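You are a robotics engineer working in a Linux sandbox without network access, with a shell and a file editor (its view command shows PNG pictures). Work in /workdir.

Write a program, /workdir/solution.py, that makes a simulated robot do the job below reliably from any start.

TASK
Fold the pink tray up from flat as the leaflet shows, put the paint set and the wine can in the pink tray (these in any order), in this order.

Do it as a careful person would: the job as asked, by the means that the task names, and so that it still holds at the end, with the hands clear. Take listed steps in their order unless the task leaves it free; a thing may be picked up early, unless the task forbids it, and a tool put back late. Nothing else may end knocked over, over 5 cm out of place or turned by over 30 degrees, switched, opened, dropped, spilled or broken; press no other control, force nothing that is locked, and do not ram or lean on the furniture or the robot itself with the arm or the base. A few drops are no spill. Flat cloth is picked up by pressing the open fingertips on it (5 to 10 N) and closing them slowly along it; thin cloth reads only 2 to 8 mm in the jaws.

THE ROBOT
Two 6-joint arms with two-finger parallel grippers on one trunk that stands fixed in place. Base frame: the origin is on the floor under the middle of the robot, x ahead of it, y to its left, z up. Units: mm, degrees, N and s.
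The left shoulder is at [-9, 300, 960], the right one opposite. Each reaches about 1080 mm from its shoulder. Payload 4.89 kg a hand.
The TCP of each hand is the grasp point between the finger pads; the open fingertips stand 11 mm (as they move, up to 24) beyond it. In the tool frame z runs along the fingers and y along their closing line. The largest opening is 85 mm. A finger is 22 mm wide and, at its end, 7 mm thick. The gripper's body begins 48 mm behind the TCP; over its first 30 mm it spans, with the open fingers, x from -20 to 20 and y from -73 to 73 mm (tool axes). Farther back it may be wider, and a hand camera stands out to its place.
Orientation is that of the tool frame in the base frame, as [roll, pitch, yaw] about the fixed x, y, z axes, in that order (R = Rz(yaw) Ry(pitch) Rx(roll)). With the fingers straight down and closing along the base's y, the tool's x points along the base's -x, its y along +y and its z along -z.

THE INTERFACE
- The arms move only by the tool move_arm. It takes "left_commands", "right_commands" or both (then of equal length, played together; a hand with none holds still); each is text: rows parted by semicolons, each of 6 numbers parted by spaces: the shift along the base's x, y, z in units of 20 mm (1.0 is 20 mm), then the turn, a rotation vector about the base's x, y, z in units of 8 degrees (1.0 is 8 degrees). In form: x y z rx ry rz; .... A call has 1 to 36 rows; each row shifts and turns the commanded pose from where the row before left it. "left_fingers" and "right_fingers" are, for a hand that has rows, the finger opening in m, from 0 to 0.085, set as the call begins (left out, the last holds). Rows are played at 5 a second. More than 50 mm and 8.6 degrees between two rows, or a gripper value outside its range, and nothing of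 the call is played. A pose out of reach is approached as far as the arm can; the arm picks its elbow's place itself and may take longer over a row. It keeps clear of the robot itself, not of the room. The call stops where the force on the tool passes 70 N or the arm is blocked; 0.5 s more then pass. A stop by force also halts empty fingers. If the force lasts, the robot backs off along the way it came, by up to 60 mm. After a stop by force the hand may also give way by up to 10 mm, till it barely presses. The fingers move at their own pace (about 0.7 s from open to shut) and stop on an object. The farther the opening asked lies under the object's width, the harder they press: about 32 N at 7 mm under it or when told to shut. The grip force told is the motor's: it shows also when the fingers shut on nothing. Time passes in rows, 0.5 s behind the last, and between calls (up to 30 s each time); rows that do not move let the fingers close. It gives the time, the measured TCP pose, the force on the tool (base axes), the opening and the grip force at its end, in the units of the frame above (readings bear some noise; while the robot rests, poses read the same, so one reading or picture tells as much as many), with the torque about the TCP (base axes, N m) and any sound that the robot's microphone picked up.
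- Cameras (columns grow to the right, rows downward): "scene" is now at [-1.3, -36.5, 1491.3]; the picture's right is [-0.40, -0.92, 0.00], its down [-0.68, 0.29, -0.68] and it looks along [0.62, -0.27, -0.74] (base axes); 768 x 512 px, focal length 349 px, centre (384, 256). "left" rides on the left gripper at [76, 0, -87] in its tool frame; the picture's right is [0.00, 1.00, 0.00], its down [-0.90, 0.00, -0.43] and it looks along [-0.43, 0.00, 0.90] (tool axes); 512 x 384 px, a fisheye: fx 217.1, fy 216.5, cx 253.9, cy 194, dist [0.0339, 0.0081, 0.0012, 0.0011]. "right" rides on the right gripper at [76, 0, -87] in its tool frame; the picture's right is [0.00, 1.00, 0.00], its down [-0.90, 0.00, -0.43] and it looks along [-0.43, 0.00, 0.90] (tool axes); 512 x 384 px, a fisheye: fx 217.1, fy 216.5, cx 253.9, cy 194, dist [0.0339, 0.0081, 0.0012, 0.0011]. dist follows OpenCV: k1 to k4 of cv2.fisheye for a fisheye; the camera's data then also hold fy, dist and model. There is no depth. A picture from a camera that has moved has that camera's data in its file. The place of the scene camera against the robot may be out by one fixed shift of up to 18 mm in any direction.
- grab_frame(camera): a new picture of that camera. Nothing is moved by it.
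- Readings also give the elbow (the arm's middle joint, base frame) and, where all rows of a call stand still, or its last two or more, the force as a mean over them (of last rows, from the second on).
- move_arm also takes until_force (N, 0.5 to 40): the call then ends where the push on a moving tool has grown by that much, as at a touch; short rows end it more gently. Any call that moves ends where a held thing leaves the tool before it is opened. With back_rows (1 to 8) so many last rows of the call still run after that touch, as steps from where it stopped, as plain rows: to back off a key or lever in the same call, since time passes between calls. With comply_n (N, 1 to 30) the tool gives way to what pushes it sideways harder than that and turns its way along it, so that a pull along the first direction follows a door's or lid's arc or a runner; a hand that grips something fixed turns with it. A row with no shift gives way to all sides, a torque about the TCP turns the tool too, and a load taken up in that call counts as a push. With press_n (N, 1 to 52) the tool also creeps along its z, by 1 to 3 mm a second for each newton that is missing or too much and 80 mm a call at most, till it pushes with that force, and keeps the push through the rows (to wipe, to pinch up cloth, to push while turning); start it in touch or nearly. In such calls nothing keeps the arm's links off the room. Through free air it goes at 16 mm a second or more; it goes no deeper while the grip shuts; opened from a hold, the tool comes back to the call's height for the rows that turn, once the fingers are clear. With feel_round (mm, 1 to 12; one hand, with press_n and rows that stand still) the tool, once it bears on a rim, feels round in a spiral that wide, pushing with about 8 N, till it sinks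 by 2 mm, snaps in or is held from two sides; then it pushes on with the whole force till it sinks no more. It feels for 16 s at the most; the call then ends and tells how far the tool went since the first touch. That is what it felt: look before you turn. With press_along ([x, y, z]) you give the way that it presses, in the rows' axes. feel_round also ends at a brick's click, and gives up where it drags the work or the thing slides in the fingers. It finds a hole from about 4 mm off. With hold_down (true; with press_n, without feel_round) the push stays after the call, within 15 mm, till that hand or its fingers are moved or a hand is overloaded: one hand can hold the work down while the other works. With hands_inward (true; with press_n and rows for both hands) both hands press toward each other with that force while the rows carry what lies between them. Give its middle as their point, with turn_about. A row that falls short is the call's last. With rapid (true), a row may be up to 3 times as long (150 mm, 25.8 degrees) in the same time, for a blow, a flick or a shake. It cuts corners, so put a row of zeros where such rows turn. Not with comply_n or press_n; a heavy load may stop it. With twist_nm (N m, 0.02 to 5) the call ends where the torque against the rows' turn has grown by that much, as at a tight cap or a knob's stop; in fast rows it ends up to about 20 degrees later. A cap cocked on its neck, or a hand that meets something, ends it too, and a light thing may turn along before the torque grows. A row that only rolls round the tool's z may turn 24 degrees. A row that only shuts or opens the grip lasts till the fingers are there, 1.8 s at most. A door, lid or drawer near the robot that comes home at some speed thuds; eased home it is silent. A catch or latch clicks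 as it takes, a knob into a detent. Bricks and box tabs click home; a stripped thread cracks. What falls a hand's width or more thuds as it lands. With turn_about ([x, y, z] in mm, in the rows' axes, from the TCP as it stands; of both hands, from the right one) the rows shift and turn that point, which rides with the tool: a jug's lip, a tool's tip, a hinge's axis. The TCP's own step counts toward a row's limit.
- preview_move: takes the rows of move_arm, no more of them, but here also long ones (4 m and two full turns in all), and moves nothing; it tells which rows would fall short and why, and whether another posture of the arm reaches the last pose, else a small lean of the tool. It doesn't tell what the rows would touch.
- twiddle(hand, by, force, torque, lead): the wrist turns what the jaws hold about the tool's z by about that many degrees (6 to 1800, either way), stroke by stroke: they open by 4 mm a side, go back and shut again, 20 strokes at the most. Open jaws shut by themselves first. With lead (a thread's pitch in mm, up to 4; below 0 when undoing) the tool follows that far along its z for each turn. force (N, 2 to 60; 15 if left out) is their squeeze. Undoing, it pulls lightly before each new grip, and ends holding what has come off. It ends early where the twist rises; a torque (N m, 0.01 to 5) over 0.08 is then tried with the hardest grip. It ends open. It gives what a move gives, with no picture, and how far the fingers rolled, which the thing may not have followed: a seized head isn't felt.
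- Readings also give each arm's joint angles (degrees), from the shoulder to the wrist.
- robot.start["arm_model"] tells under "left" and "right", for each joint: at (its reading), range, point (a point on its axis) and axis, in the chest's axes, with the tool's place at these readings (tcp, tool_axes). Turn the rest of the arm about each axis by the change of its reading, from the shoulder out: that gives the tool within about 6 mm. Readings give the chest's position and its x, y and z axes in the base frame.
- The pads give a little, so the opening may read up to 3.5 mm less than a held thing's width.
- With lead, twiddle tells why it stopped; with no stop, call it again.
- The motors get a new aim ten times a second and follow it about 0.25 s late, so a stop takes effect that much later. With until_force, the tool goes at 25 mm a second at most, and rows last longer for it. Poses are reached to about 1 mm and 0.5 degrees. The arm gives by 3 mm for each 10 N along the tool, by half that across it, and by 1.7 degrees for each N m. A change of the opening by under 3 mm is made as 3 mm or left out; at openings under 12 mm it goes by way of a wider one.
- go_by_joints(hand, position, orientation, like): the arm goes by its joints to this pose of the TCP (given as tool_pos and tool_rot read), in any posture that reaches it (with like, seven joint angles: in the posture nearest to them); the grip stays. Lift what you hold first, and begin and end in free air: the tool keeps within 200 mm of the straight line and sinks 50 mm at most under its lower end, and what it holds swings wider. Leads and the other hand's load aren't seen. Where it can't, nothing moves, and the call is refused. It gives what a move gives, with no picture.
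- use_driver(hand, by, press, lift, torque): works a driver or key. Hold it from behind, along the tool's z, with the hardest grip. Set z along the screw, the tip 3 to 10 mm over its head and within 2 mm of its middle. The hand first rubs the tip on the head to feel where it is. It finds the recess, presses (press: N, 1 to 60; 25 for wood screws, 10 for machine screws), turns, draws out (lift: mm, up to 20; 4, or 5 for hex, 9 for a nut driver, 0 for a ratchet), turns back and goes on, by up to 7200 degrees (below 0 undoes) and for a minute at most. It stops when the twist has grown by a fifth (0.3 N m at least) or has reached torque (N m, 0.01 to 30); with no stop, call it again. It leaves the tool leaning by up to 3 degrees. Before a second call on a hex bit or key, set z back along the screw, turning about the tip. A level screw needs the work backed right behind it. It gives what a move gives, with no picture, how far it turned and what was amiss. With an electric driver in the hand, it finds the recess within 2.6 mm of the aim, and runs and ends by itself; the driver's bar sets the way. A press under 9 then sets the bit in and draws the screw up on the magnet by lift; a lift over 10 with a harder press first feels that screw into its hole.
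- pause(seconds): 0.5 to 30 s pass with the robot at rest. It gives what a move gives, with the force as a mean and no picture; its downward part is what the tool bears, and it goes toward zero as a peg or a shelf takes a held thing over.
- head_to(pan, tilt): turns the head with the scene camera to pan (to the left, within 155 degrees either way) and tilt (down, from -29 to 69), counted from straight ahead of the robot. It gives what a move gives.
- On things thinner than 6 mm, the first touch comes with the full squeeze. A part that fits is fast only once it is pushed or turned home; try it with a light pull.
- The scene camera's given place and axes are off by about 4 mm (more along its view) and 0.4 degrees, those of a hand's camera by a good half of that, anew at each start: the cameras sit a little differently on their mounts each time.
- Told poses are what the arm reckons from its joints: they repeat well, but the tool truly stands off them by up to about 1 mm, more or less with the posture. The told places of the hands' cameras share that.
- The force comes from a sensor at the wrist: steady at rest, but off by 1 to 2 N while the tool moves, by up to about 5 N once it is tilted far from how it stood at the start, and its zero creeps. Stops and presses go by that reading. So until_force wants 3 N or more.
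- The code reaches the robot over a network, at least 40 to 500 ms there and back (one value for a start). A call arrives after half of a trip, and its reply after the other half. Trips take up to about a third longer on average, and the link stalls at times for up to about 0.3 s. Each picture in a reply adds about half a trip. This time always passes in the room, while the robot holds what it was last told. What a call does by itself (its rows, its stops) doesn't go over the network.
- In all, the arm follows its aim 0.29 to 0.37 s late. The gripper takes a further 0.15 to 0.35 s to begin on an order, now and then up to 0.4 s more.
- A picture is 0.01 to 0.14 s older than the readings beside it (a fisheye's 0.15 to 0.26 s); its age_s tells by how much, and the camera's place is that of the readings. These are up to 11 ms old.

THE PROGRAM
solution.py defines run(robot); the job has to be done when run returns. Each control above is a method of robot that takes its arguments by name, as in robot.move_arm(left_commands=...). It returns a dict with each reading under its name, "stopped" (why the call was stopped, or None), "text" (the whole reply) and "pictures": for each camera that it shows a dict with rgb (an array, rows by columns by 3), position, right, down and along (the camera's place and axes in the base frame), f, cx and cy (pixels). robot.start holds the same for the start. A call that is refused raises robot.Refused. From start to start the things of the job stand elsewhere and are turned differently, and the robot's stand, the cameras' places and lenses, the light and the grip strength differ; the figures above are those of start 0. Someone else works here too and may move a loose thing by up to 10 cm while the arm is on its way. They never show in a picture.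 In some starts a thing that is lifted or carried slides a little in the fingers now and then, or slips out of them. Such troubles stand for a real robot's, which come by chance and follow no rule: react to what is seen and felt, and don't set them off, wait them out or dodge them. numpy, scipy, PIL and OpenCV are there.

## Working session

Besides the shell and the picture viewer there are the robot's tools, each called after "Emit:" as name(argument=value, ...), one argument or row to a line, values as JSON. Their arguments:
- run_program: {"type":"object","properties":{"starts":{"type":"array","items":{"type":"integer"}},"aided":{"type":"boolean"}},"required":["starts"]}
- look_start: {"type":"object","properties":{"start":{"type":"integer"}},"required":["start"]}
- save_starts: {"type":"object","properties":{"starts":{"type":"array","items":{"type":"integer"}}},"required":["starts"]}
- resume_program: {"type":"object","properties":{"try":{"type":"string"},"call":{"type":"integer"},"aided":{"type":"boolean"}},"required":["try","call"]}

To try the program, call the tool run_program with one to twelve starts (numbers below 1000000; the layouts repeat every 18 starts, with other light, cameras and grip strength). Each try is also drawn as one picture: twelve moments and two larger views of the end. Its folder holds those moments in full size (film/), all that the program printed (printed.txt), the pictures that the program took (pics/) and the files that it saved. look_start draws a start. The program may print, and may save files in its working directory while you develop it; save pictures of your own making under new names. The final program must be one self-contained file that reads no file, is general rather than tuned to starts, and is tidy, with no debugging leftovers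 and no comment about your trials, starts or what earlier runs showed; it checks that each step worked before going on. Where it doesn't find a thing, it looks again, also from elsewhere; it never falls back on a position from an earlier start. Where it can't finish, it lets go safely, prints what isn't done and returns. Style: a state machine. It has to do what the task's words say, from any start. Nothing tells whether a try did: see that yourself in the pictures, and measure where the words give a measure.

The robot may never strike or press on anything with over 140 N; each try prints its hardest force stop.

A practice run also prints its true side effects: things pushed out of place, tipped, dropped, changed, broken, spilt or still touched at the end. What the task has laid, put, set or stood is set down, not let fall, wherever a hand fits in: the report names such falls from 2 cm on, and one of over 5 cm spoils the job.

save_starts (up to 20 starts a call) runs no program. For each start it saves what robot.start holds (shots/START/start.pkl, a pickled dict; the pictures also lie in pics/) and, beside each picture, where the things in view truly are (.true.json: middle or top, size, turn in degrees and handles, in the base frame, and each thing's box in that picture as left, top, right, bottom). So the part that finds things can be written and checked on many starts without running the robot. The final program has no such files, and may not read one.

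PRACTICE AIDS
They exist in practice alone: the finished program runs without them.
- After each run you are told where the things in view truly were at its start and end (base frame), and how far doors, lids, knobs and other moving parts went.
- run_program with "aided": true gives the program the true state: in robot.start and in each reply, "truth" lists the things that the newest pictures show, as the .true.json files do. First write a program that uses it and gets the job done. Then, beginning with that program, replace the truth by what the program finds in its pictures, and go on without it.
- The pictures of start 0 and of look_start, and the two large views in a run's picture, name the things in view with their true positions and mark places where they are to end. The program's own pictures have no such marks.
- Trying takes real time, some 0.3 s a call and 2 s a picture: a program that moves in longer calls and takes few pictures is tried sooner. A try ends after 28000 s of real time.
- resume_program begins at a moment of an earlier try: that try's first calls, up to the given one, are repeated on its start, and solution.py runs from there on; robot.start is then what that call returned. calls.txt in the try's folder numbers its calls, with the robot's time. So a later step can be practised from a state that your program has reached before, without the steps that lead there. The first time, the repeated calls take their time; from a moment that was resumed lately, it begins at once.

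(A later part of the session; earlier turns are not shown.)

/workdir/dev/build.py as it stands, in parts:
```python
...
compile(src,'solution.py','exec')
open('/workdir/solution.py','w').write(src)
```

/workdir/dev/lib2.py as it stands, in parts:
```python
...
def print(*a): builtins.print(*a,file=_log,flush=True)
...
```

View /tmp/m1.png

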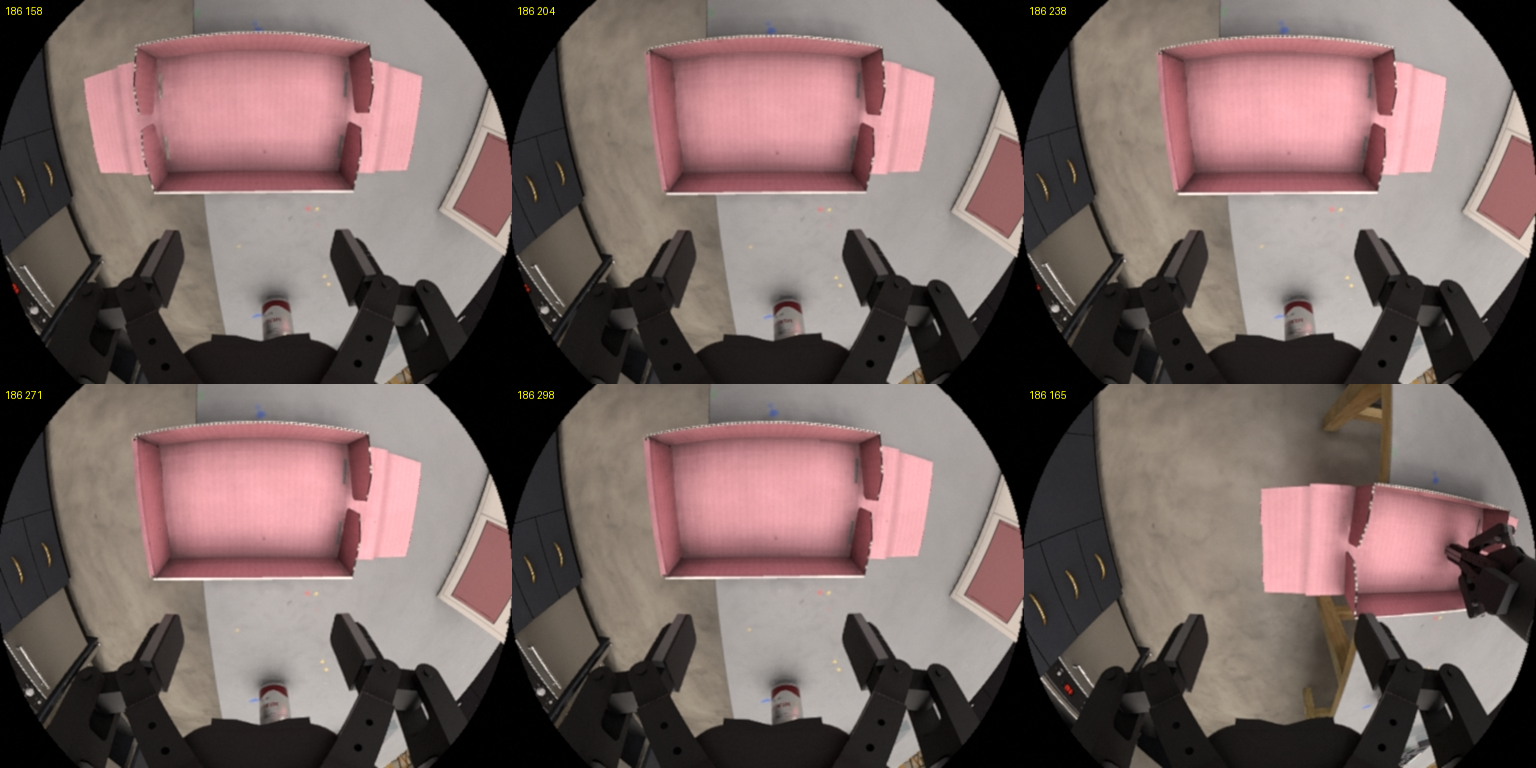

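View /tmp/m2.png

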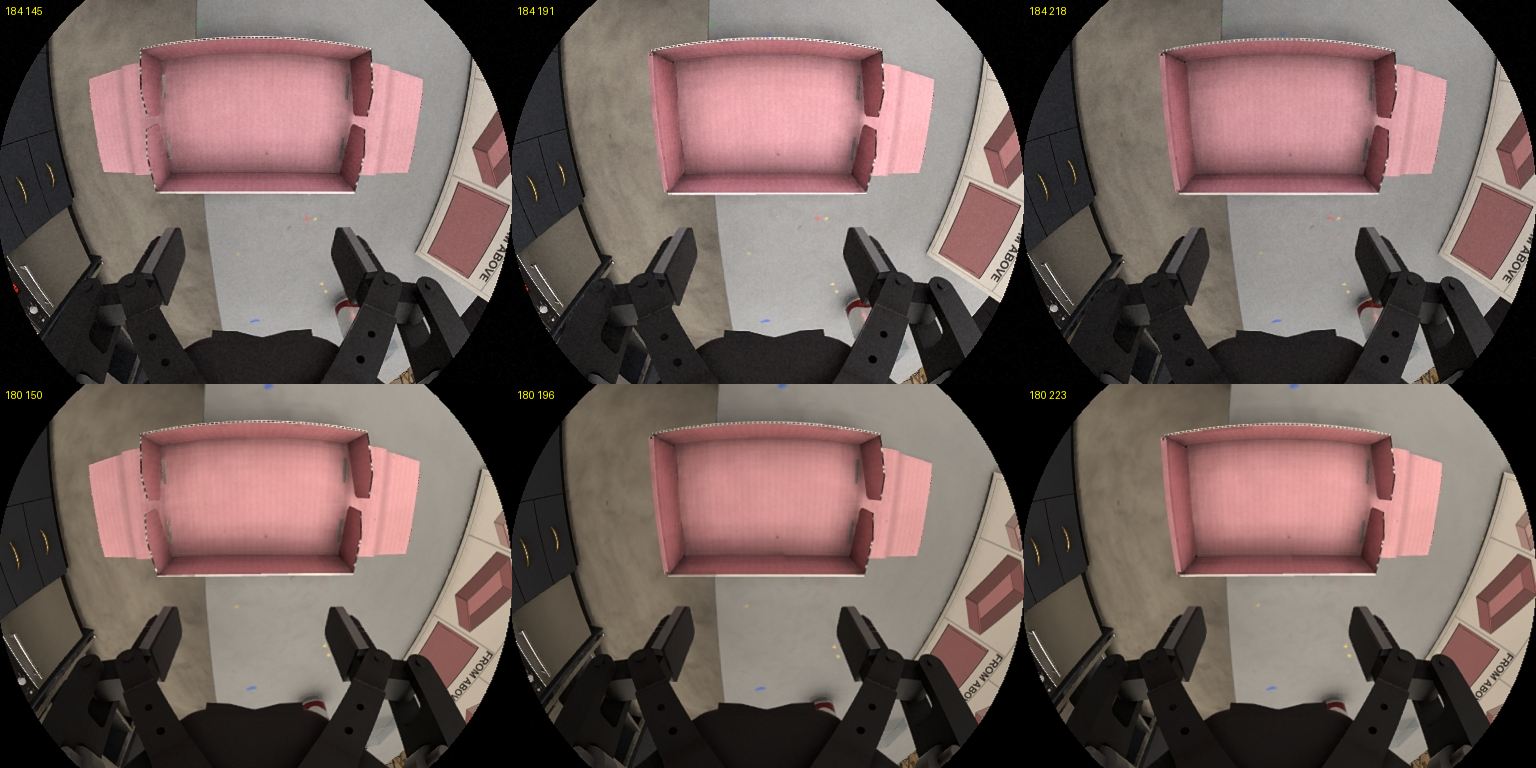

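```bash
cd /workdir; for f in $(ls -d runs/03[3-9]* runs/04* ); do [ -f $f/log.txt ] && { n=$(grep -c "press_tabs/probe" $f/log.txt); [ $n -gt 0 ] && { echo "== $f"; grep -E "click|press_tabs/probe" $f/log.txt | sed -E 's/STOP.*/STOP/; s/end_walls\///' | awk '{$1=$1};1' | cut -c1-150; }; }; done | head -120
```

```text
== runs/033_start74
#158 t382 press_tabs/probe r 8 [678.8, -392.1, 816.8] [180.0, 0.0, -179.0] F [1.0, 0.0, 3.0] g 0.0 j6 -11 click, click STOP
#202 t477 press_tabs/probe r 8 [673.9, -394.2, 817.0] [180.0, 0.0, -179.0] F [-1.0, 0.0, 2.0] g 0.0 j6 -11 click, click STOP
== runs/033_start75
#144 t349 press_tabs/probe r 8 [702.7, -190.8, 817.7] [180.0, -0.0, -180.0] F [1.0, -0.0, 1.0] g 0.0 j6 8 click, click STOP
#188 t440 press_tabs/probe r 8 [702.2, -192.4, 817.5] [180.0, -0.0, -180.0] F [1.0, -0.0, 1.0] g 0.0 j6 8 click, click STOP
== runs/033_start76
#144 t338 press_tabs/probe r 8 [665.9, -243.0, 818.2] [180.0, 0.0, -180.0] F [-1.0, -0.0, 3.0] g 0.0 j6 4 click, click STOP
#188 t427 press_tabs/probe r 8 [666.5, -242.3, 818.2] [-180.0, -0.0, -180.0] F [1.0, 0.0, 0.0] g 0.0 j6 4 click, click STOP
== runs/033_start78
#158 t373 press_tabs/probe r 8 [675.9, -392.6, 819.1] [-180.0, 0.0, -180.0] F [2.0, -1.0, 2.0] g 0.0 j6 -10 click, click STOP
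#202 t463 press_tabs/probe r 8 [670.9, -392.1, 819.3] [180.0, -0.0, 180.0] F [2.0, 0.0, 1.0] g 0.0 j6 -10 click, click STOP
== runs/033_start80
#145 t371 press_tabs/probe r 8 [795.6, -194.5, 818.0] [-180.0, 0.0, -180.0] F [1.0, 1.0, 3.0] g 0.0 j6 7 click, click STOP
#189 t471 press_tabs/probe r 8 [796.8, -195.4, 819.0] [-180.0, 0.0, 180.0] F [1.0, -0.0, 2.0] g 0.0 j6 7 STOP
#192 t476 press_tabs/probe r 8 [759.4, -195.3, 818.9] [-180.0, 0.0, 180.0] F [1.0, 0.0, 3.0] g 0.0 j6 8 STOP
#195 t482 press_tabs/probe r 8 [835.1, -195.9, 818.8] [-180.0, 0.0, 180.0] F [1.0, -0.0, 2.0] g 0.0 j6 7 STOP
#220 t533 press_tabs/probe r 8 [799.1, -195.7, 818.1] [-180.0, -0.0, 180.0] F [-1.0, 0.0, 3.0] g 0.0 j6 7 click, click STOP
== runs/033_start81
#150 t372 press_tabs/probe r 8 [702.2, -297.3, 817.0] [-180.0, 0.0, 180.0] F [1.0, 0.0, 3.0] g 0.0 j6 -1 click, click STOP
#194 t468 press_tabs/probe r 8 [701.4, -295.9, 817.0] [180.0, 0.0, -180.0] F [1.0, -0.0, 4.0] g 0.0 j6 -1 click, click STOP
== runs/033_start82
#152 t355 press_tabs/probe r 8 [711.5, -337.8, 817.9] [180.0, 0.0, -179.0] F [1.0, 0.0, 2.0] g 0.0 j6 -6 click, click STOP
#196 t447 press_tabs/probe r 8 [713.8, -338.4, 817.9] [180.0, 0.0, -179.0] F [0.0, -0.0, 1.0] g 0.0 j6 -5 click, click STOP
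== runs/033_start83
#144 t348 press_tabs/probe r 8 [604.1, -199.7, 817.9] [-180.0, 0.0, -179.0] F [0.0, 0.0, 1.0] g 0.0 j6 8 click, click STOP
#188 t442 press_tabs/probe r 8 [605.3, -201.0, 817.8] [180.0, 0.0, -180.0] F [1.0, -0.0, 1.0] g 0.0 j6 8 click, click STOP
== runs/033_start84
#152 t360 press_tabs/probe r 8 [721.0, -339.6, 817.9] [-180.0, 0.0, 180.0] F [-1.0, 1.0, 2.0] g 0.0 j6 -4 click, click STOP
#196 t454 press_tabs/probe r 8 [722.8, -342.4, 817.7] [-180.0, -0.0, 180.0] F [1.0, 0.0, 2.0] g 0.0 j6 -4 click, click STOP
== runs/033_start87
#144 t341 press_tabs/probe r 8 [677.9, -197.2, 817.6] [-180.0, 0.0, -179.0] F [-0.0, 0.0, 0.0] g 0.0 j6 7 click, click STOP
#188 t434 press_tabs/probe r 8 [678.6, -197.2, 817.6] [-180.0, -0.0, -180.0] F [0.0, 0.0, 1.0] g 0.0 j6 8 click, click STOP
== runs/033_start89
#150 t362 press_tabs/probe r 8 [694.8, -196.8, 817.6] [-180.0, -0.0, -180.0] F [0.0, -0.0, 1.0] g 0.0 j6 8 click, click STOP
#194 t456 press_tabs/probe r 8 [695.8, -194.9, 817.5] [-180.0, 0.0, -180.0] F [0.0, 0.0, 1.0] g 0.0 j6 8 click, click STOP
== runs/035_start101
#144 t363 press_tabs/probe r 8 [602.1, -195.2, 817.9] [180.0, 0.0, 180.0] F [-0.0, 0.0, 1.0] g 0.0 j6 10 click, click STOP
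#188 t461 press_tabs/probe r 8 [603.9, -197.3, 818.0] [-180.0, 0.0, -180.0] F [-1.0, -0.0, 0.0] g 0.0 j6 9 click, click STOP
== runs/035_start104
#152 t409 press_tabs/probe r 8 [673.2, -339.5, 818.0] [-180.0, 0.0, 180.0] F [-2.0, 0.0, 3.0] g 0.0 j6 -5 click, click STOP
#196 t514 press_tabs/probe r 8 [670.0, -340.0, 817.9] [180.0, 0.0, 179.0] F [-2.0, 1.0, 3.0] g 0.0 j6 -4 click, click STOP
== runs/035_start107
#150 t347 press_tabs/probe r 8 [693.9, -190.7, 817.5] [180.0, 0.0, -179.0] F [0.0, -0.0, 1.0] g 0.0 j6 8 click, click STOP
#194 t437 press_tabs/probe r 8 [693.3, -191.1, 817.4] [180.0, -0.0, -180.0] F [-0.0, -0.0, 2.0] g 0.0 j6 8 click, click STOP
== runs/035_start108
#150 t353 press_tabs/probe r 8 [483.0, -470.0, 818.1] [-180.0, 0.0, 138.0] F [-1.0, 0.0, 1.0] g 0.0 j6 17 click, click STOP
#194 t445 press_tabs/probe r 8 [477.3, -467.1, 817.8] [-180.0, 0.0, 138.0] F [0.0, 1.0, 0.0] g 0.0 j6 17 click, click STOP
== runs/035_start109
#144 t388 press_tabs/probe r 8 [634.4, -269.1, 817.7] [-180.0, 0.0, 136.0] F [-1.0, -0.0, 2.0] g 0.0 j6 46 click, click STOP
#188 t492 press_tabs/probe r 8 [634.4, -270.2, 817.6] [-180.0, 0.0, 135.0] F [0.0, -1.0, 2.0] g 0.0 j6 46 click, click STOP
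== runs/035_start126
#150 t398 press_tabs/probe r 8 [484.2, -467.6, 817.9] [-180.0, 0.0, 138.0] F [-0.0, -0.0, 1.0] g 0.0 j6 17 click, click STOP
#194 t501 press_tabs/probe r 8 [483.2, -467.1, 818.1] [180.0, 0.0, 138.0] F [-1.0, 0.0, 1.0] g 0.0 j6 17 click, click STOP
== runs/035_start90
#150 t363 press_tabs/probe r 8 [483.3, -466.0, 817.8] [180.0, 0.0, 138.0] F [-1.0, 0.0, 2.0] g 0.0 j6 18 click, click STOP
#194 t456 press_tabs/probe r 8 [481.5, -466.2, 818.0] [180.0, 0.0, 139.0] F [1.0, -0.0, 1.0] g 0.0 j6 16 click, click STOP
== runs/035_start91
#144 t382 press_tabs/probe r 8 [637.5, -266.9, 817.6] [-180.0, -0.0, 136.0] F [-0.0, 1.0, 2.0] g 0.0 j6 46 click, click STOP
#188 t486 press_tabs/probe r 8 [634.2, -270.6, 817.6] [180.0, 0.0, 135.0] F [1.0, -0.0, 2.0] g 0.0 j6 47 click, click STOP
== runs/035_start92
#158 t454 press_tabs/probe r 8 [675.1, -395.0, 817.4] [-180.0, 0.0, 179.0] F [-0.0, 0.0, 1.0] g 0.0 j6 -10 click, click STOP
#202 t567 press_tabs/probe r 8 [671.4, -396.1, 817.4] [-180.0, 0.0, 179.0] F [-1.0, 0.0, 3.0] g 0.0 j6 -9 click, click STOP
== runs/035_start96
#158 t400 press_tabs/probe r 8 [671.2, -393.4, 818.0] [-180.0, 0.0, 180.0] F [1.0, -1.0, 2.0] g 0.0 j6 -10 click, click STOP
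#202 t497 press_tabs/probe r 8 [675.5, -391.7, 817.9] [180.0, 0.0, 179.0] F [-1.0, 0.0, 3.0] g 0.0 j6 -9 click, click STOP
== runs/035_start98
#144 t401 press_tabs/probe r 8 [797.1, -187.6, 817.6] [180.0, 0.0, -180.0] F [-1.0, -0.0, 3.0] g 0.0 j6 8 click, click STOP
#188 t510 press_tabs/probe r 8 [798.0, -189.2, 817.5] [180.0, 0.0, 180.0] F [-2.0, 0.0, 2.0] g 0.0 j6 8 click, click STOP
== runs/035_start99
#150 t355 press_tabs/probe r 8 [720.9, -295.0, 817.8] [-180.0, -0.0, -180.0] F [0.0, 1.0, 4.0] g 0.0 j6 -1 click, click STOP
#194 t451 press_tabs/probe r 8 [719.4, -294.6, 817.8] [180.0, -0.0, 180.0] F [2.0, 1.0, 3.0] g 0.0 j6 -0 click, click STOP
== runs/042_start180
#150 t370 press_tabs/probe r 8 [480.3, -467.0, 818.0] [-180.0, 0.0, 138.0] F [2.0, 0.0, 2.0] g 0.0 j6 17 click, click STOP
#194 t466 press_tabs/probe r 8 [476.2, -468.7, 817.9] [180.0, -0.0, 138.0] F [1.0, -0.0, 1.0] g 0.0 j6 16 click, click STOP
== runs/042_start184
#144 t370 press_tabs/probe r 8 [664.0, -238.6, 817.9] [180.0, -0.0, 180.0] F [-2.0, 0.0, 2.0] g 0.0 j6 4 click, click STOP
#188 t469 press_tabs/probe r 8 [664.5, -239.6, 818.0] [180.0, -0.0, -180.0] F [-1.0, 0.0, 4.0] g 0.0 j6 4 click, click STOP
== runs/042_start186
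#158 t379 press_tabs/probe r 8 [675.9, -388.4, 817.6] [-180.0, 0.0, 180.0] F [2.0, -0.0, 3.0] g 0.0 j6 -10 click, click STOP
#202 t470 press_tabs/probe r 8 [672.6, -388.4, 817.9] [180.0, 0.0, 180.0] F [2.0, -0.0, 4.0] g 0.0 j6 -9 click, click STOP
```

```bash
cd /workdir; cat > solution.py <<'E'
import numpy as np
def run(robot):
    def show(tag, r):
        T = {t['name']: t for t in r.get('truth', []) or []}
        print(tag, r.get('right_tool_pos'), r.get('right_tool_rot'), 'F', r.get('right_ft_force'), 'g', r.get('right_finger_gap'), 'heard', r.get('heard'), (r.get('stopped') or '')[:30])
        print('     ', {k[10:]: (v.get('now'), v['centre']) for k, v in T.items() if k.startswith('pink tray') and ('wall' in k and 'front' not in k and 'back' not in k)})
    show('start', robot.start)
    print(robot.start.get('text', '')[:600])
    def mv(d, n=1, **k):
        row = ' '.join('%.4f' % (x / n / 20) for x in d) + ' 0 0 0'
        return robot.move_arm(right_commands=';'.join([row] * n), **k)
    r = robot.start
    p0 = np.array(r['right_tool_pos'])
    show('shut', mv([0, 0, 0], right_fingers=0))
    for across, force in ((0, 6), (-38, 10), (38, 10), (0, 10), (0, 15), (-38, 15), (38, 15)):
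        p = np.array(r['right_tool_pos'])
        r = mv(p0 + [across, 0, -6.6] - p, 2)
        r = mv([0, 0, -16], 8, until_force=force)
        show('press %d %d' % (across, force), r)
        r = mv([0, 0, 12])
        show('   up', r)
E
python -c "import ast;ast.parse(open('solution.py').read())"
```

```text
(no output)
```

Emit:
resume_program(
  try="041_start186",
  call=155,
  aided=true,
)

```text
start 186: the program ran to its end; ended at 402 s after 22 calls; force stops 0; side effects: kit tray is still touched; picture: runs/043_start186/film.png
truly, at the start (base frame, mm): pink tray middle [746.0, -159.0, 741.0], turned 33.0 degrees; paint set middle [391.0, -169.0, 758.0], turned 42.0 degrees; pink tray inside top [744.0, -156.0, 742.0], turned 33.0 degrees; wine can middle [1006.0, -242.0, 787.0], turned -49.0 degrees; leaflet middle [626.0, 177.0, 873.0], turned -14.0 degrees; pink tray left front ear middle [682.0, -316.0, 741.0], turned to 0.0 degrees (shut 90.0, open 0.0); pink tray back wall middle [693.0, -78.0, 741.0], turned to 0.0 degrees (shut 90.0, open 0.0); pink tray left inner wall middle [585.0, -266.0, 741.0], turned to 0.0 degrees (shut 90.0, open 0.0); pink tray left wall top middle [608.0, -250.0, 741.0], turned to 0.0 degrees (shut 90.0, open 0.0); pink tray right back ear middle [811.0, -2.0, 741.0], turned to 0.0 degrees (shut 90.0, open 0.0); pink tray left outer wall middle [632.0, -235.0, 741.0], turned to 0.0 degrees (shut 90.0, open 0.0); pink tray left back ear middle [577.0, -157.0, 741.0], turned to 0.0 degrees (shut 90.0, open 0.0); pink tray front wall middle [800.0, -240.0, 741.0], turned to 0.0 degrees (shut 90.0, open 0.0); pink tray right outer wall middle [861.0, -84.0, 741.0], turned to 0.0 degrees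 (shut 90.0, open 0.0); pink tray right wall top middle [884.0, -68.0, 741.0], turned to 0.0 degrees (shut 90.0, open 0.0); pink tray right inner wall middle [908.0, -53.0, 741.0], turned to 0.0 degrees (shut 90.0, open 0.0)
truly, at the end (base frame, mm): pink tray middle [678.0, -284.0, 741.0], turned -89.0 degrees; paint set middle [391.0, -169.0, 758.0], turned 42.0 degrees; pink tray inside top [682.0, -284.0, 742.0], turned -89.0 degrees; wine can middle [1006.0, -242.0, 787.0], turned -49.0 degrees; pink tray right wall top middle [679.0, -393.0, 794.0], turned to 73.3 degrees (shut 90.0, open 0.0); pink tray right back ear middle [720.0, -392.0, 768.0], turned to 89.6 degrees (shut 90.0, open 0.0); pink tray right inner wall middle [679.0, -390.0, 769.0], turned to 105.1 degrees (shut 90.0, open 0.0); pink tray right outer wall middle [679.0, -395.0, 767.0], turned to 89.6 degrees (shut 90.0, open 0.0); pink tray left back ear middle [717.0, -174.0, 768.0], turned to 87.6 degrees (shut 90.0, open 0.0); pink tray left front ear middle [635.0, -172.0, 768.0], turned to 82.2 degrees (shut 90.0, open 0.0); pink tray left outer wall middle [676.0, -147.0, 741.0], turned to 0.1 degrees (shut 90.0, open 0.0); pink tray back wall middle [750.0, -283.0, 767.0], turned to 86.1 degrees (shut 90.0, open 0.0); pink tray front wall middle [605.0, -285.0, 767.0], turned to 86.1 degrees (shut 90.0, open 0.0); pink tray right front ear middle [638.0, -393.0, 768.0], turned to 89.6 degrees (shut 90.0, open 0.0); pink tray left wall top middle [675.0, -119.0, 741.0], turned to 0.0 degrees (shut 90.0, open 0.0); pink tray left inner wall middle [675.0, -91.0, 741.0], turned to 0.0 degrees (shut 90.0, open 0.0)
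truly, parts that move: pink tray left front ear turns from 90 (shut) to 0 (open) degrees: 0 at the start, -27.7 to 144.4 on the way, 82.2 at the end; pink tray back wall turns from 90 (shut) to 0 (open) degrees: 0 at the start, 0 to 150.2 on the way, 86.1 at the end; pink tray left inner wall turns from 90 (shut) to 0 (open) degrees: 0 at the start, 0 to 0 on the way, 0 at the end; pink tray left wall top turns from 90 (shut) to 0 (open) degrees: 0 at the start, 0 to 0 on the way, 0 at the end; pink tray right back ear turns from 90 (shut) to 0 (open) degrees: 0 at the start, -27.7 to 144.9 on the way, 89.6 at the end; pink tray left outer wall turns from 90 (shut) to 0 (open) degrees: 0 at the start, -1.8 to 0.3 on the way, 0.1 at the end; pink tray left back ear turns from 90 (shut) to 0 (open) degrees: 0 at the start, -27.7 to 153.3 on the way, 87.6 at the end; pink tray front wall turns from 90 (shut) to 0 (open) degrees: 0 at the start, 0 to 150.1 on the way, 86.1 at the end
0, -119.0, 741.0]), 'left inner wall': (0.0, [675.0, -91.0, 741.0])}
press 0 15 [677.1, -389.4, 818.6] [-180.0, 0.2, -179.5] F [1.4, 0.1, 4.2] g 0.0 heard None stopped in row 8 (right hand):
      {'right wall top': (73.3, [679.0, -393.0, 794.0]), 'right inner wall': (105.2, [679.0, -390.0, 769.0]), 'right outer wall': (89.6, [679.0, -395.0, 767.0]), 'left outer wall': (0.1, [676.0, -147.0, 741.0]), 'left wall top': (0.0, [675.0, -119.0, 741.0]), 'left inner wall': (0.0, [675.0, -91.0, 741.0])}
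   up [676.4, -389.2, 829.2] [-180.0, 0.1, -179.5] F [0.4, -0.6, 0.9] g 0.0 heard None 
      {'right wall top': (73.3, [679.0, -393.0, 794.0]), 'right inner wall': (105.2, [679.0, -390.0, 769.0]), 'right outer wall': (89.6, [679.0, -395.0, 767.0]), 'left outer wall': (0.1, [676.0, -147.0, 741.0]), 'left wall top': (0.0, [675.0, -119.0, 741.0]), 'left inner wall': (0.0, [675.0, -91.0, 741.0])}
press -38 15 [638.8, -389.8, 818.2] [-179.9, 0.2, -179.6] F [-1.1, 0.6, 13.8] g 0.0 heard None 
      {'right wall top': (73.4, [679.0, -393.0, 793.0]), 'right inner wall': (105.0, [679.0, -390.0, 769.0]), 'right outer wall': (89.6, [679.0, -395.0, 767.0]), 'left outer wall': (0.1, [676.0, -147.0, 741.0]), 'left wall top': (0.0, [675.0, -119.0, 741.0]), 'left inner wall': (0.0, [675.0, -91.0, 741.0])}
   up [638.8, -389.9, 823.9] [-180.0, 0.1, -179.5] F [0.9, 0.0, 0.6] g 0.0 heard None 
      {'right wall top': (73.3, [679.0, -393.0, 794.0]), 'right inner wall': (105.1, [679.0, -390.0, 769.0]), 'right outer wall': (89.6, [679.0, -395.0, 767.0]), 'left outer wall': (0.1, [676.0, -147.0, 741.0]), 'left wall top': (0.0, [675.0, -119.0, 741.0]), 'left inner wall': (0.0, [675.0, -91.0, 741.0])}
press 38 15 [715.2, -389.1, 818.3] [-179.9, 0.3, -179.5] F [-1.7, -0.3, 14.3] g 0.0 heard None 
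      {'right wall top': (73.4, [679.0, -393.0, 793.0]), 'right inner wall': (104.9, [679.0, -390.0, 769.0]), 'right outer wall': (89.6, [679.0, -395.0, 767.0]), 'left outer wall': (0.1, [676.0, -147.0, 741.0]), 'left wall top': (0.0, [675.0, -119.0, 741.0]), 'left inner wall': (0.0, [675.0, -91.0, 741.0])}
   up [714.8, -388.9, 823.5] [-180.0, 0.1, -179.5] F [0.9, -0.2, 0.4] g 0.0 heard None 
      {'right wall top': (73.3, [679.0, -393.0, 794.0]), 'right inner wall': (105.1, [679.0, -390.0, 769.0]), 'right outer wall': (89.6, [679.0, -395.0, 767.0]), 'left outer wall': (0.1, [676.0, -147.0, 741.0]), 'left wall top': (0.0, [675.0, -119.0, 741.0]), 'left inner wall': (0.0, [675.0, -91.0, 741.0])}
```

```bash
cd /workdir; cut -c1-260 runs/043_start186/printed.txt | head -24; sed -n 1,60p src/c_tray.py
```

```text
start [676.5, -389.5, 834.2] [179.9, 0.3, -179.5] F [0.2, 0.1, 0.6] g 25.1 heard None 
      {'right wall top': (73.2, [678.0, -392.0, 794.0]), 'right inner wall': (105.6, [678.0, -389.0, 769.0]), 'right outer wall': (89.6, [678.0, -395.0, 767.0]), 'left outer wall': (0.1, [676.0, -147.0, 741.0]), 'left wall top': (0.0, [675.0, -118.0, 741.0]), 
clock: 370.8
left_tool_pos: [676.7, -230.9, 765.1]
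left_tool_rot: [179.6, 0.2, 90.1]
left_ft_force: [-1.2, 1.8, 25.4]
left_still pressing with: 25
left_moment: [0.01, 0.07, 0.02]
left_finger_gap: 0.0
left_finger_force: 21.1
left_joint angles: [38.0, 71.6, 0.0, 31.4, 103.4, 90.1, -51.9]
left_elbow: [374.1, 166.0, 1094.1]
right_tool_pos: [676.5, -389.5, 834.2]
right_tool_rot: [179.9, 0.3, -179.5]
right_ft_force: [0.2, 0.1, 0.6]
right_moment: [0.0, 0.03, -0.02]
right_finger_gap: 25.1
right_finger_force: 0.1
right_joint angles: [-9.8, 28.9, 0.0, 102.0, 131.1, 89.8, -10.3]
right_elbow: [264.1, -447
shut [677.1, -389.7, 834.8] [179.9, 0.3, -179.5] F [0.6, -0.3, 0.5] g 0.0 heard None 
      {'right wall top': (73.2, [678.0, -392.0, 794.0]), 'right inner wall': (105.6, [678.0, -389.0, 769.0]), 'right outer wall': (89.6, [678.0, -395.0, 767.0]), 'left outer wall': (0.1, [676.0, -147.0, 741.0]), 'left wall top': (0.0, [675.0, -118.0, 741.0]), 
press 0 6 [676.7, -389.4, 818.7] [179.9, 0.3, -179.5] F [1.5, -1.0, 2.7] g 0.0 heard None stopped in row 7 (right hand):
      {'right wall top': (73.2, [678.0, -392.0, 794.0]), 'right inner wall': (105.5, [678.0, -389.0, 769.0]), 'right outer wall': (89.6, [678.0, -395.0, 767.0]), 'left outer wall': (0.1, [676.0, -147.0, 741.0]), 'left wall top': (0.0, [675.0, -118.0, 741.0]), 
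# ---------------------------------------------------------------------------------- the tray

BASE_U, BASE_V = 110.7, 71.0      # the base's half length and half width, to its creases
WALL_U, WALL_HEIGHT = 108.3, 52.3
OUTER, STRIP, INNER = 52.2, 4.8, 51.3    # the three panels of an end wall
MID_CARD = 0.75
BLANK_RADIUS = 230.0

X_AT, Y_AT, Z_AT, YAW = range(4)
PLACE = [X_AT, Y_AT, YAW]
WALL = {-1: 4, 1: 5}
EAR = {(-1, -1): 6, (-1, 1): 7, (1, -1): 8, (1, 1): 9}
END = {-1: [10, 11, 12], 1: [13, 14, 15]}


def rectangle(length, half_width):
    return [(0, -half_width), (length, -half_width), (length, half_width), (0, half_width)]


EAR_SHAPE = [(0, 2), (67.7, 2), (67.7, 34), (43.7, 49), (0, 50.7)]
END_SHAPES = [rectangle(OUTER, 71.5), rectangle(STRIP, 69),
              [(0, -69), (INNER, -67), (INNER, 67), (0, 69)]]
SIDE_SHAPES = [rectangle(WALL_HEIGHT, WALL_U), EAR_SHAPE, EAR_SHAPE, *END_SHAPES]
PANEL_SHAPES = [rectangle(2 * BASE_U, BASE_V)] + 2 * SIDE_SHAPES
COARSE_PANELS = [along_outline(shape, 30) for shape in PANEL_SHAPES]
FINE_PANELS = [along_outline(shape, 6) for shape in PANEL_SHAPES]


class Tray:
    """The card as hinged panels: where its base lies and how far each crease is folded.

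    Its axis u runs along the base, v across it; the state is indexed by the tables above.
    """

    def __init__(self, state):
        self.state = np.array(state, float)
        self.middle = self.state[:3]
        self.u = level(self.state[YAW])
        self.v = left_of(self.u)

    @classmethod
    def flat(cls, middle, yaw):
        return cls([*middle, yaw] + [0] * 12)

    def changed(self, indices, values):
        state = self.state.copy()
        state[indices] = values
        return Tray(state)

    def moved(self, middle, turn=0.0):
        return self.changed(PLACE, [*middle[:2], self.state[YAW] + turn])

    def direction(self, u, v, z):
        return u * self.u + v * self.v + z * Z

    def point(self, u, v, z):
        return self.middle + self.direction(u, v, z)

    def outlines(self, shapes=COARSE_PANELS):
        """The outlines of all panels, in the base frame."""
```

```bash
cd /workdir; cat > dev/exp_tabs.py <<'E'
import numpy as np
def run(robot):
    last = {}
    def show(tag, r):
        T = {t['name'][10:]: t.get('now') for t in r.get('truth', []) or []}
        end = [e for e in ('left', 'right') if (T.get(e + ' wall top') or 0) > 20]
        a = [[T.get(e + ' ' + p) for p in ('outer wall', 'wall top', 'inner wall')] for e in end]
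        print(tag, np.round(np.array(r['right_tool_pos']) - p0, 1).tolist(), 'F', r.get('right_ft_force'), 'g', r.get('right_finger_gap'), r.get('heard'), 'S' if r.get('stopped') else '', a, [round(sum(x), 1) if None not in x else None for x in a], T.get('front wall'), T.get('back wall'))
    p0 = np.array(robot.start['right_tool_pos'])
    show('start', robot.start)
    def mv(d, n=1, **k):
        row = ' '.join('%.4f' % (x / n / 20) for x in d) + ' 0 0 0'
        return robot.move_arm(right_commands=';'.join([row] * n), **k)
    EXPERIMENT
E
python - <<'E'
s=open('/workdir/dev/exp_tabs.py').read().replace('    EXPERIMENT','''    show('down', mv([0, 0, -55], 4))
    show('shut', mv([0, 0, 0], right_fingers=0))
    show('open', mv([0, 0, 0], right_fingers=0.025))
    show('down', mv([0, 0, -10], 2))
    show('shut low', mv([0, 0, 0], right_fingers=0))
    show('open', mv([0, 0, 0], right_fingers=0.025))
    show('up', mv([0, 0, 65], 4))
    show('shut', mv([0, 0, 0], right_fingers=0))
    show('press', mv([0, 0, -22], 11, until_force=6))
    show('up', mv([0, 0, 12]))
''')
open('/workdir/solution.py','w').write(s)
E
```

```text
(no output)
```

Emit:
resume_program(
  try="041_start186",
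  call=155,
  aided=true,
)

```text
start 186: the program ran to its end; ended at 387 s after 10 calls; force stops 0; side effects: kit tray is still touched; picture: runs/044_start186/film.png
truly, at the start (base frame, mm): pink tray middle [746.0, -159.0, 741.0], turned 33.0 degrees; paint set middle [391.0, -169.0, 758.0], turned 42.0 degrees; pink tray inside top [744.0, -156.0, 742.0], turned 33.0 degrees; wine can middle [1006.0, -242.0, 787.0], turned -49.0 degrees; leaflet middle [626.0, 177.0, 873.0], turned -14.0 degrees; pink tray left front ear middle [682.0, -316.0, 741.0], turned to 0.0 degrees (shut 90.0, open 0.0); pink tray back wall middle [693.0, -78.0, 741.0], turned to 0.0 degrees (shut 90.0, open 0.0); pink tray left inner wall middle [585.0, -266.0, 741.0], turned to 0.0 degrees (shut 90.0, open 0.0); pink tray left wall top middle [608.0, -250.0, 741.0], turned to 0.0 degrees (shut 90.0, open 0.0); pink tray right back ear middle [811.0, -2.0, 741.0], turned to 0.0 degrees (shut 90.0, open 0.0); pink tray left outer wall middle [632.0, -235.0, 741.0], turned to 0.0 degrees (shut 90.0, open 0.0); pink tray left back ear middle [577.0, -157.0, 741.0], turned to 0.0 degrees (shut 90.0, open 0.0); pink tray front wall middle [800.0, -240.0, 741.0], turned to 0.0 degrees (shut 90.0, open 0.0); pink tray right outer wall middle [861.0, -84.0, 741.0], turned to 0.0 degrees (shut 90.0, open 0.0); pink tray right wall top middle [884.0, -68.0, 741.0], turned to 0.0 degrees (shut 90.0, open 0.0); pink tray right inner wall middle [908.0, -53.0, 741.0], turned to 0.0 degrees (shut 90.0, open 0.0)
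truly, at the end (base frame, mm): pink tray middle [677.0, -284.0, 741.0], turned -89.0 degrees; paint set middle [391.0, -169.0, 758.0], turned 42.0 degrees; pink tray inside top [681.0, -284.0, 742.0], turned -89.0 degrees; wine can middle [1006.0, -242.0, 787.0], turned -49.0 degrees; pink tray right wall top middle [678.0, -392.0, 793.0], turned to 88.4 degrees (shut 90.0, open 0.0); pink tray right inner wall middle [678.0, -390.0, 767.0], turned to 90.8 degrees (shut 90.0, open 0.0); pink tray right outer wall middle [678.0, -395.0, 767.0], turned to 89.5 degrees (shut 90.0, open 0.0); pink tray left back ear middle [717.0, -174.0, 767.0], turned to 87.6 degrees (shut 90.0, open 0.0); pink tray left front ear middle [635.0, -171.0, 767.0], turned to 82.2 degrees (shut 90.0, open 0.0); pink tray left outer wall middle [676.0, -147.0, 741.0], turned to 0.1 degrees (shut 90.0, open 0.0); pink tray back wall middle [750.0, -283.0, 767.0], turned to 86.9 degrees (shut 90.0, open 0.0); pink tray front wall middle [605.0, -284.0, 767.0], turned to 86.9 degrees (shut 90.0, open 0.0); pink tray left wall top middle [676.0, -118.0, 741.0], turned to 0.0 degrees (shut 90.0, open 0.0); pink tray left inner wall middle [675.0, -90.0, 741.0], turned to 0.0 degrees (shut 90.0, open 0.0); leaflet middle [626.0, 177.0, 873.0], turned -14.0 degrees
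truly, parts that move: pink tray left front ear turns from 90 (shut) to 0 (open) degrees: 0 at the start, 0 to 82.2 on the way, 82.2 at the end; pink tray back wall turns from 90 (shut) to 0 (open) degrees: 0 at the start, 0 to 86.9 on the way, 86.9 at the end; pink tray left inner wall turns from 90 (shut) to 0 (open) degrees: 0 at the start, 0 to 0 on the way, 0 at the end; pink tray left wall top turns from 90 (shut) to 0 (open) degrees: 0 at the start, 0 to 0 on the way, 0 at the end; pink tray right back ear turns from 90 (shut) to 0 (open) degrees: 0 at the start, 0 to 0 on the way, 0 at the end; pink tray left outer wall turns from 90 (shut) to 0 (open) degrees: 0 at the start, 0 to 0.1 on the way, 0.1 at the end; pink tray left back ear turns from 90 (shut) to 0 (open) degrees: 0 at the start, 0 to 87.6 on the way, 87.6 at the end; pink tray front wall turns from 90 (shut) to 0 (open) degrees: 0 at the start, 0 to 86.9 on the way, 86.9 at the end
start [0.0, 0.0, 0.0] F [0.2, 0.1, 0.6] g 25.1 None  [[89.6, 73.2, 105.6]] [268.4] 86.1 86.1
down [-0.2, 0.3, -54.6] F [0.7, -0.3, 0.9] g 25.1 None  [[89.6, 73.2, 105.6]] [268.4] 86.1 86.1
shut [0.4, -2.3, -55.5] F [2.1, -6.4, 1.1] g 6.5 None  [[90.3, 72.9, 107.4]] [270.6] 86.1 86.1
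open [0.5, -2.3, -55.8] F [0.5, 0.4, 0.7] g 25.1 None  [[89.6, 73.2, 105.5]] [268.3] 86.1 86.1
down [0.3, 0.2, -64.7] F [-0.1, -0.1, 0.8] g 25.1 None  [[89.6, 73.2, 105.5]] [268.3] 86.1 86.1
shut low [0.7, -2.6, -65.2] F [2.4, -7.4, 1.0] g 6.5 None  [[90.3, 74.7, 105.7]] [270.7] 86.1 86.1
open [0.8, -2.6, -65.4] F [0.6, 0.5, 0.6] g 25.1 None  [[89.5, 78.6, 100.5]] [268.6] 86.1 86.1
up [0.1, 0.4, 0.0] F [0.5, -0.1, 0.6] g 25.1 None  [[89.5, 79.1, 100.0]] [268.6] 86.1 86.1
shut [0.3, 0.6, 0.0] F [0.0, 0.1, 0.6] g 0.0 None  [[89.5, 79.3, 99.9]] [268.7] 86.1 86.1
press [0.6, 0.5, -16.6] F [1.3, -1.5, 2.7] g 0.0 click, click S [[89.5, 88.4, 90.8]] [268.7] 86.8 86.8
up [-0.1, 0.3, -5.0] F [0.6, -0.3, 0.4] g 0.0 None  [[89.5, 88.4, 90.8]] [268.7] 86.9 86.9
```

```bash
cd /workdir; python - <<'E'
s=open('/workdir/dev/exp_tabs.py').read().replace('    EXPERIMENT','''    show('down', mv([0, -1, -55], 4))
    show('shut', mv([0, 0, 0], right_fingers=0))
    for i in range(5):
        show('push', mv([0, 0, -1], 1))
    show('open', mv([0, 0, 0], right_fingers=0.025))
    show('up', mv([0, 1, 60], 4))
    show('shut', mv([0, 0, 0], right_fingers=0))
    show('press', mv([0, 0, -22], 11, until_force=6))
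    show('up', mv([0, 0, 12]))
''')
open('/workdir/solution.py','w').write(s)
E
```

```text
(no output)
```

Emit:
resume_program(
  try="041_start186",
  call=155,
  aided=true,
)

```text
start 186: the program ran to its end; ended at 387 s after 12 calls; force stops 0; side effects: kit tray is still touched; picture: runs/045_start186/film.png
truly, at the start (base frame, mm): pink tray middle [746.0, -159.0, 741.0], turned 33.0 degrees; paint set middle [391.0, -169.0, 758.0], turned 42.0 degrees; pink tray inside top [744.0, -156.0, 742.0], turned 33.0 degrees; wine can middle [1006.0, -242.0, 787.0], turned -49.0 degrees; leaflet middle [626.0, 177.0, 873.0], turned -14.0 degrees; pink tray left front ear middle [682.0, -316.0, 741.0], turned to 0.0 degrees (shut 90.0, open 0.0); pink tray back wall middle [693.0, -78.0, 741.0], turned to 0.0 degrees (shut 90.0, open 0.0); pink tray left inner wall middle [585.0, -266.0, 741.0], turned to 0.0 degrees (shut 90.0, open 0.0); pink tray left wall top middle [608.0, -250.0, 741.0], turned to 0.0 degrees (shut 90.0, open 0.0); pink tray right back ear middle [811.0, -2.0, 741.0], turned to 0.0 degrees (shut 90.0, open 0.0); pink tray left outer wall middle [632.0, -235.0, 741.0], turned to 0.0 degrees (shut 90.0, open 0.0); pink tray left back ear middle [577.0, -157.0, 741.0], turned to 0.0 degrees (shut 90.0, open 0.0); pink tray front wall middle [800.0, -240.0, 741.0], turned to 0.0 degrees (shut 90.0, open 0.0); pink tray right outer wall middle [861.0, -84.0, 741.0], turned to 0.0 degrees (shut 90.0, open 0.0); pink tray right wall top middle [884.0, -68.0, 741.0], turned to 0.0 degrees (shut 90.0, open 0.0); pink tray right inner wall middle [908.0, -53.0, 741.0], turned to 0.0 degrees (shut 90.0, open 0.0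)
truly, at the end (base frame, mm): pink tray middle [678.0, -284.0, 741.0], turned -89.0 degrees; paint set middle [391.0, -169.0, 758.0], turned 42.0 degrees; pink tray inside top [682.0, -284.0, 742.0], turned -89.0 degrees; wine can middle [1006.0, -242.0, 787.0], turned -49.0 degrees; pink tray right wall top middle [679.0, -392.0, 793.0], turned to 88.8 degrees (shut 90.0, open 0.0); pink tray right inner wall middle [679.0, -389.0, 767.0], turned to 90.4 degrees (shut 90.0, open 0.0); pink tray right outer wall middle [679.0, -395.0, 767.0], turned to 89.5 degrees (shut 90.0, open 0.0); pink tray left back ear middle [717.0, -173.0, 767.0], turned to 87.6 degrees (shut 90.0, open 0.0); pink tray left front ear middle [635.0, -171.0, 767.0], turned to 82.2 degrees (shut 90.0, open 0.0); pink tray left outer wall middle [676.0, -147.0, 741.0], turned to 0.1 degrees (shut 90.0, open 0.0); pink tray back wall middle [750.0, -283.0, 767.0], turned to 86.5 degrees (shut 90.0, open 0.0); pink tray front wall middle [605.0, -285.0, 767.0], turned to 86.5 degrees (shut 90.0, open 0.0); pink tray left wall top middle [675.0, -118.0, 741.0], turned to 0.0 degrees (shut 90.0, open 0.0); pink tray left inner wall middle [675.0, -90.0, 741.0], turned to 0.0 degrees (shut 90.0, open 0.0); leaflet middle [626.0, 177.0, 873.0], turned -14.0 degrees
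truly, parts that move: pink tray left front ear turns from 90 (shut) to 0 (open) degrees: 0 at the start, 0 to 82.2 on the way, 82.2 at the end; pink tray back wall turns from 90 (shut) to 0 (open) degrees: 0 at the start, 0 to 86.5 on the way, 86.5 at the end; pink tray left inner wall turns from 90 (shut) to 0 (open) degrees: 0 at the start, 0 to 0 on the way, 0 at the end; pink tray left wall top turns from 90 (shut) to 0 (open) degrees: 0 at the start, 0 to 0 on the way, 0 at the end; pink tray right back ear turns from 90 (shut) to 0 (open) degrees: 0 at the start, 0 to 0 on the way, 0 at the end; pink tray left outer wall turns from 90 (shut) to 0 (open) degrees: 0 at the start, 0 to 0.1 on the way, 0.1 at the end; pink tray left back ear turns from 90 (shut) to 0 (open) degrees: 0 at the start, 0 to 87.6 on the way, 87.6 at the end; pink tray front wall turns from 90 (shut) to 0 (open) degrees: 0 at the start, 0 to 86.5 on the way, 86.5 at the end
start [0.0, 0.0, 0.0] F [0.2, 0.1, 0.6] g 25.1 None  [[89.6, 73.2, 105.6]] [268.4] 86.1 86.1
down [-0.3, -0.6, -54.6] F [0.6, -0.2, 0.9] g 25.1 None  [[89.6, 73.2, 105.6]] [268.4] 86.1 86.1
shut [0.5, -2.5, -55.1] F [0.7, -4.8, 0.7] g 6.5 None  [[90.2, 74.2, 106.2]] [270.6] 86.1 86.1
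push [0.5, -2.5, -55.2] F [0.8, -4.5, 1.5] g 6.5 None  [[90.2, 74.2, 106.2]] [270.6] 86.1 86.1
push [0.6, -2.4, -55.2] F [-0.7, -4.5, 3.6] g 6.5 None  [[90.3, 74.2, 106.1]] [270.6] 86.1 86.1
push [0.7, -2.4, -55.2] F [-0.6, -4.4, 7.3] g 6.5 None  [[90.3, 74.3, 106.1]] [270.7] 86.1 86.1
push [0.8, -2.3, -55.3] F [-1.4, -4.6, 7.6] g 6.5 None  [[90.3, 74.4, 106.0]] [270.7] 86.1 86.1
push [0.9, -2.3, -55.3] F [-2.2, -4.4, 12.1] g 6.5 None  [[90.3, 74.5, 105.9]] [270.7] 86.1 86.1
open [1.2, -2.2, -55.4] F [0.2, 1.0, 0.5] g 25.1 None  [[89.5, 78.8, 100.3]] [268.6] 86.1 86.1
up [0.0, 0.2, 0.0] F [0.8, 0.4, 0.4] g 25.1 None  [[89.5, 79.2, 99.9]] [268.6] 86.1 86.1
shut [0.5, 0.1, 0.1] F [1.0, -0.3, -0.4] g 0.0 None  [[89.5, 79.3, 99.8]] [268.6] 86.1 86.1
press [0.1, 0.7, -16.3] F [0.5, -0.3, 1.5] g 0.0 click, click S [[89.5, 88.8, 90.4]] [268.7] 86.3 86.3
up [0.3, 0.5, -4.3] F [0.6, 0.3, 0.1] g 0.0 None  [[89.5, 88.8, 90.4]] [268.7] 86.5 86.5
```

```bash
cd /workdir; python - <<'E'
s=open('/workdir/dev/exp_tabs.py').read().replace('    EXPERIMENT','''    show('push', mv([0, 0, -4], 2))
    show('open', mv([0, 0, 0], right_fingers=0.025))
    show('up', mv([0, 0, 59], 4))
    show('shut', mv([0, 0, 0], right_fingers=0))
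    show('press', mv([0, 0, -22], 11, until_force=6))
''')
open('/workdir/solution.py','w').write(s)
E
sed -n 134,141p runs/041_start184/calls.txt | tr '\n' ';'; sed -n 140,147p runs/041_start180/calls.txt | tr '\n' ';'; grep -E "#18[0-6] " runs/033_start80/log.txt | cut -c1-150
```

```text
134 346.9 s pause;135 348.4 s move_arm;136 349.9 s move_arm;137 351.4 s move_arm;138 353.0 s move_arm;139 355.2 s move_arm;140 357.3 s move_arm;141 358.7 s move_arm;140 350.8 s pause;141 352.2 s move_arm;142 353.5 s move_arm;143 354.9 s move_arm;144 356.5 s move_arm;145 358.1 s move_arm;146 359.4 s move_arm;147 360.8 s move_arm;   #180 t457 end_walls/roll_end/move r 3 [796.5, -198.8, 776.4] [-180.0, 0.0, 180.0] F [1.0, 1.0, 2.0] g 40.0 j6 7  
   #181 t458 end_walls/roll_end/move r 3 [796.8, -195.2, 777.7] [-180.0, 0.0, 180.0] F [-1.0, 2.0, 0.0] g 26.4 j6 7  
   #182 t460 end_walls/roll_end/move r 1 [796.8, -192.5, 778.8] [180.0, 0.0, 180.0] F [1.0, 6.0, 1.0] g 19.5 j6 7  
   #183 t461 end_walls/roll_end/move r 1 [796.6, -193.2, 779.9] [180.0, 0.0, 180.0] F [-0.0, 5.0, -0.0] g 15.2 j6 7  
   #184 t463 end_walls/roll_end/grip r 1 [796.8, -196.9, 780.5] [-180.0, 0.0, 180.0] F [1.0, -3.0, 1.0] g 6.4 j6 7  
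   #185 t465 end_walls/roll_end/grip r 1 [796.6, -195.9, 780.3] [-180.0, 0.0, 180.0] F [-0.0, 1.0, 1.0] g 25.6 j6 7  
   #186 t466 end_walls/roll_end/move r 3 [796.0, -195.8, 835.4] [-180.0, 0.0, 180.0] F [1.0, 0.0, 0.0] g 25.6 j6 7  
```

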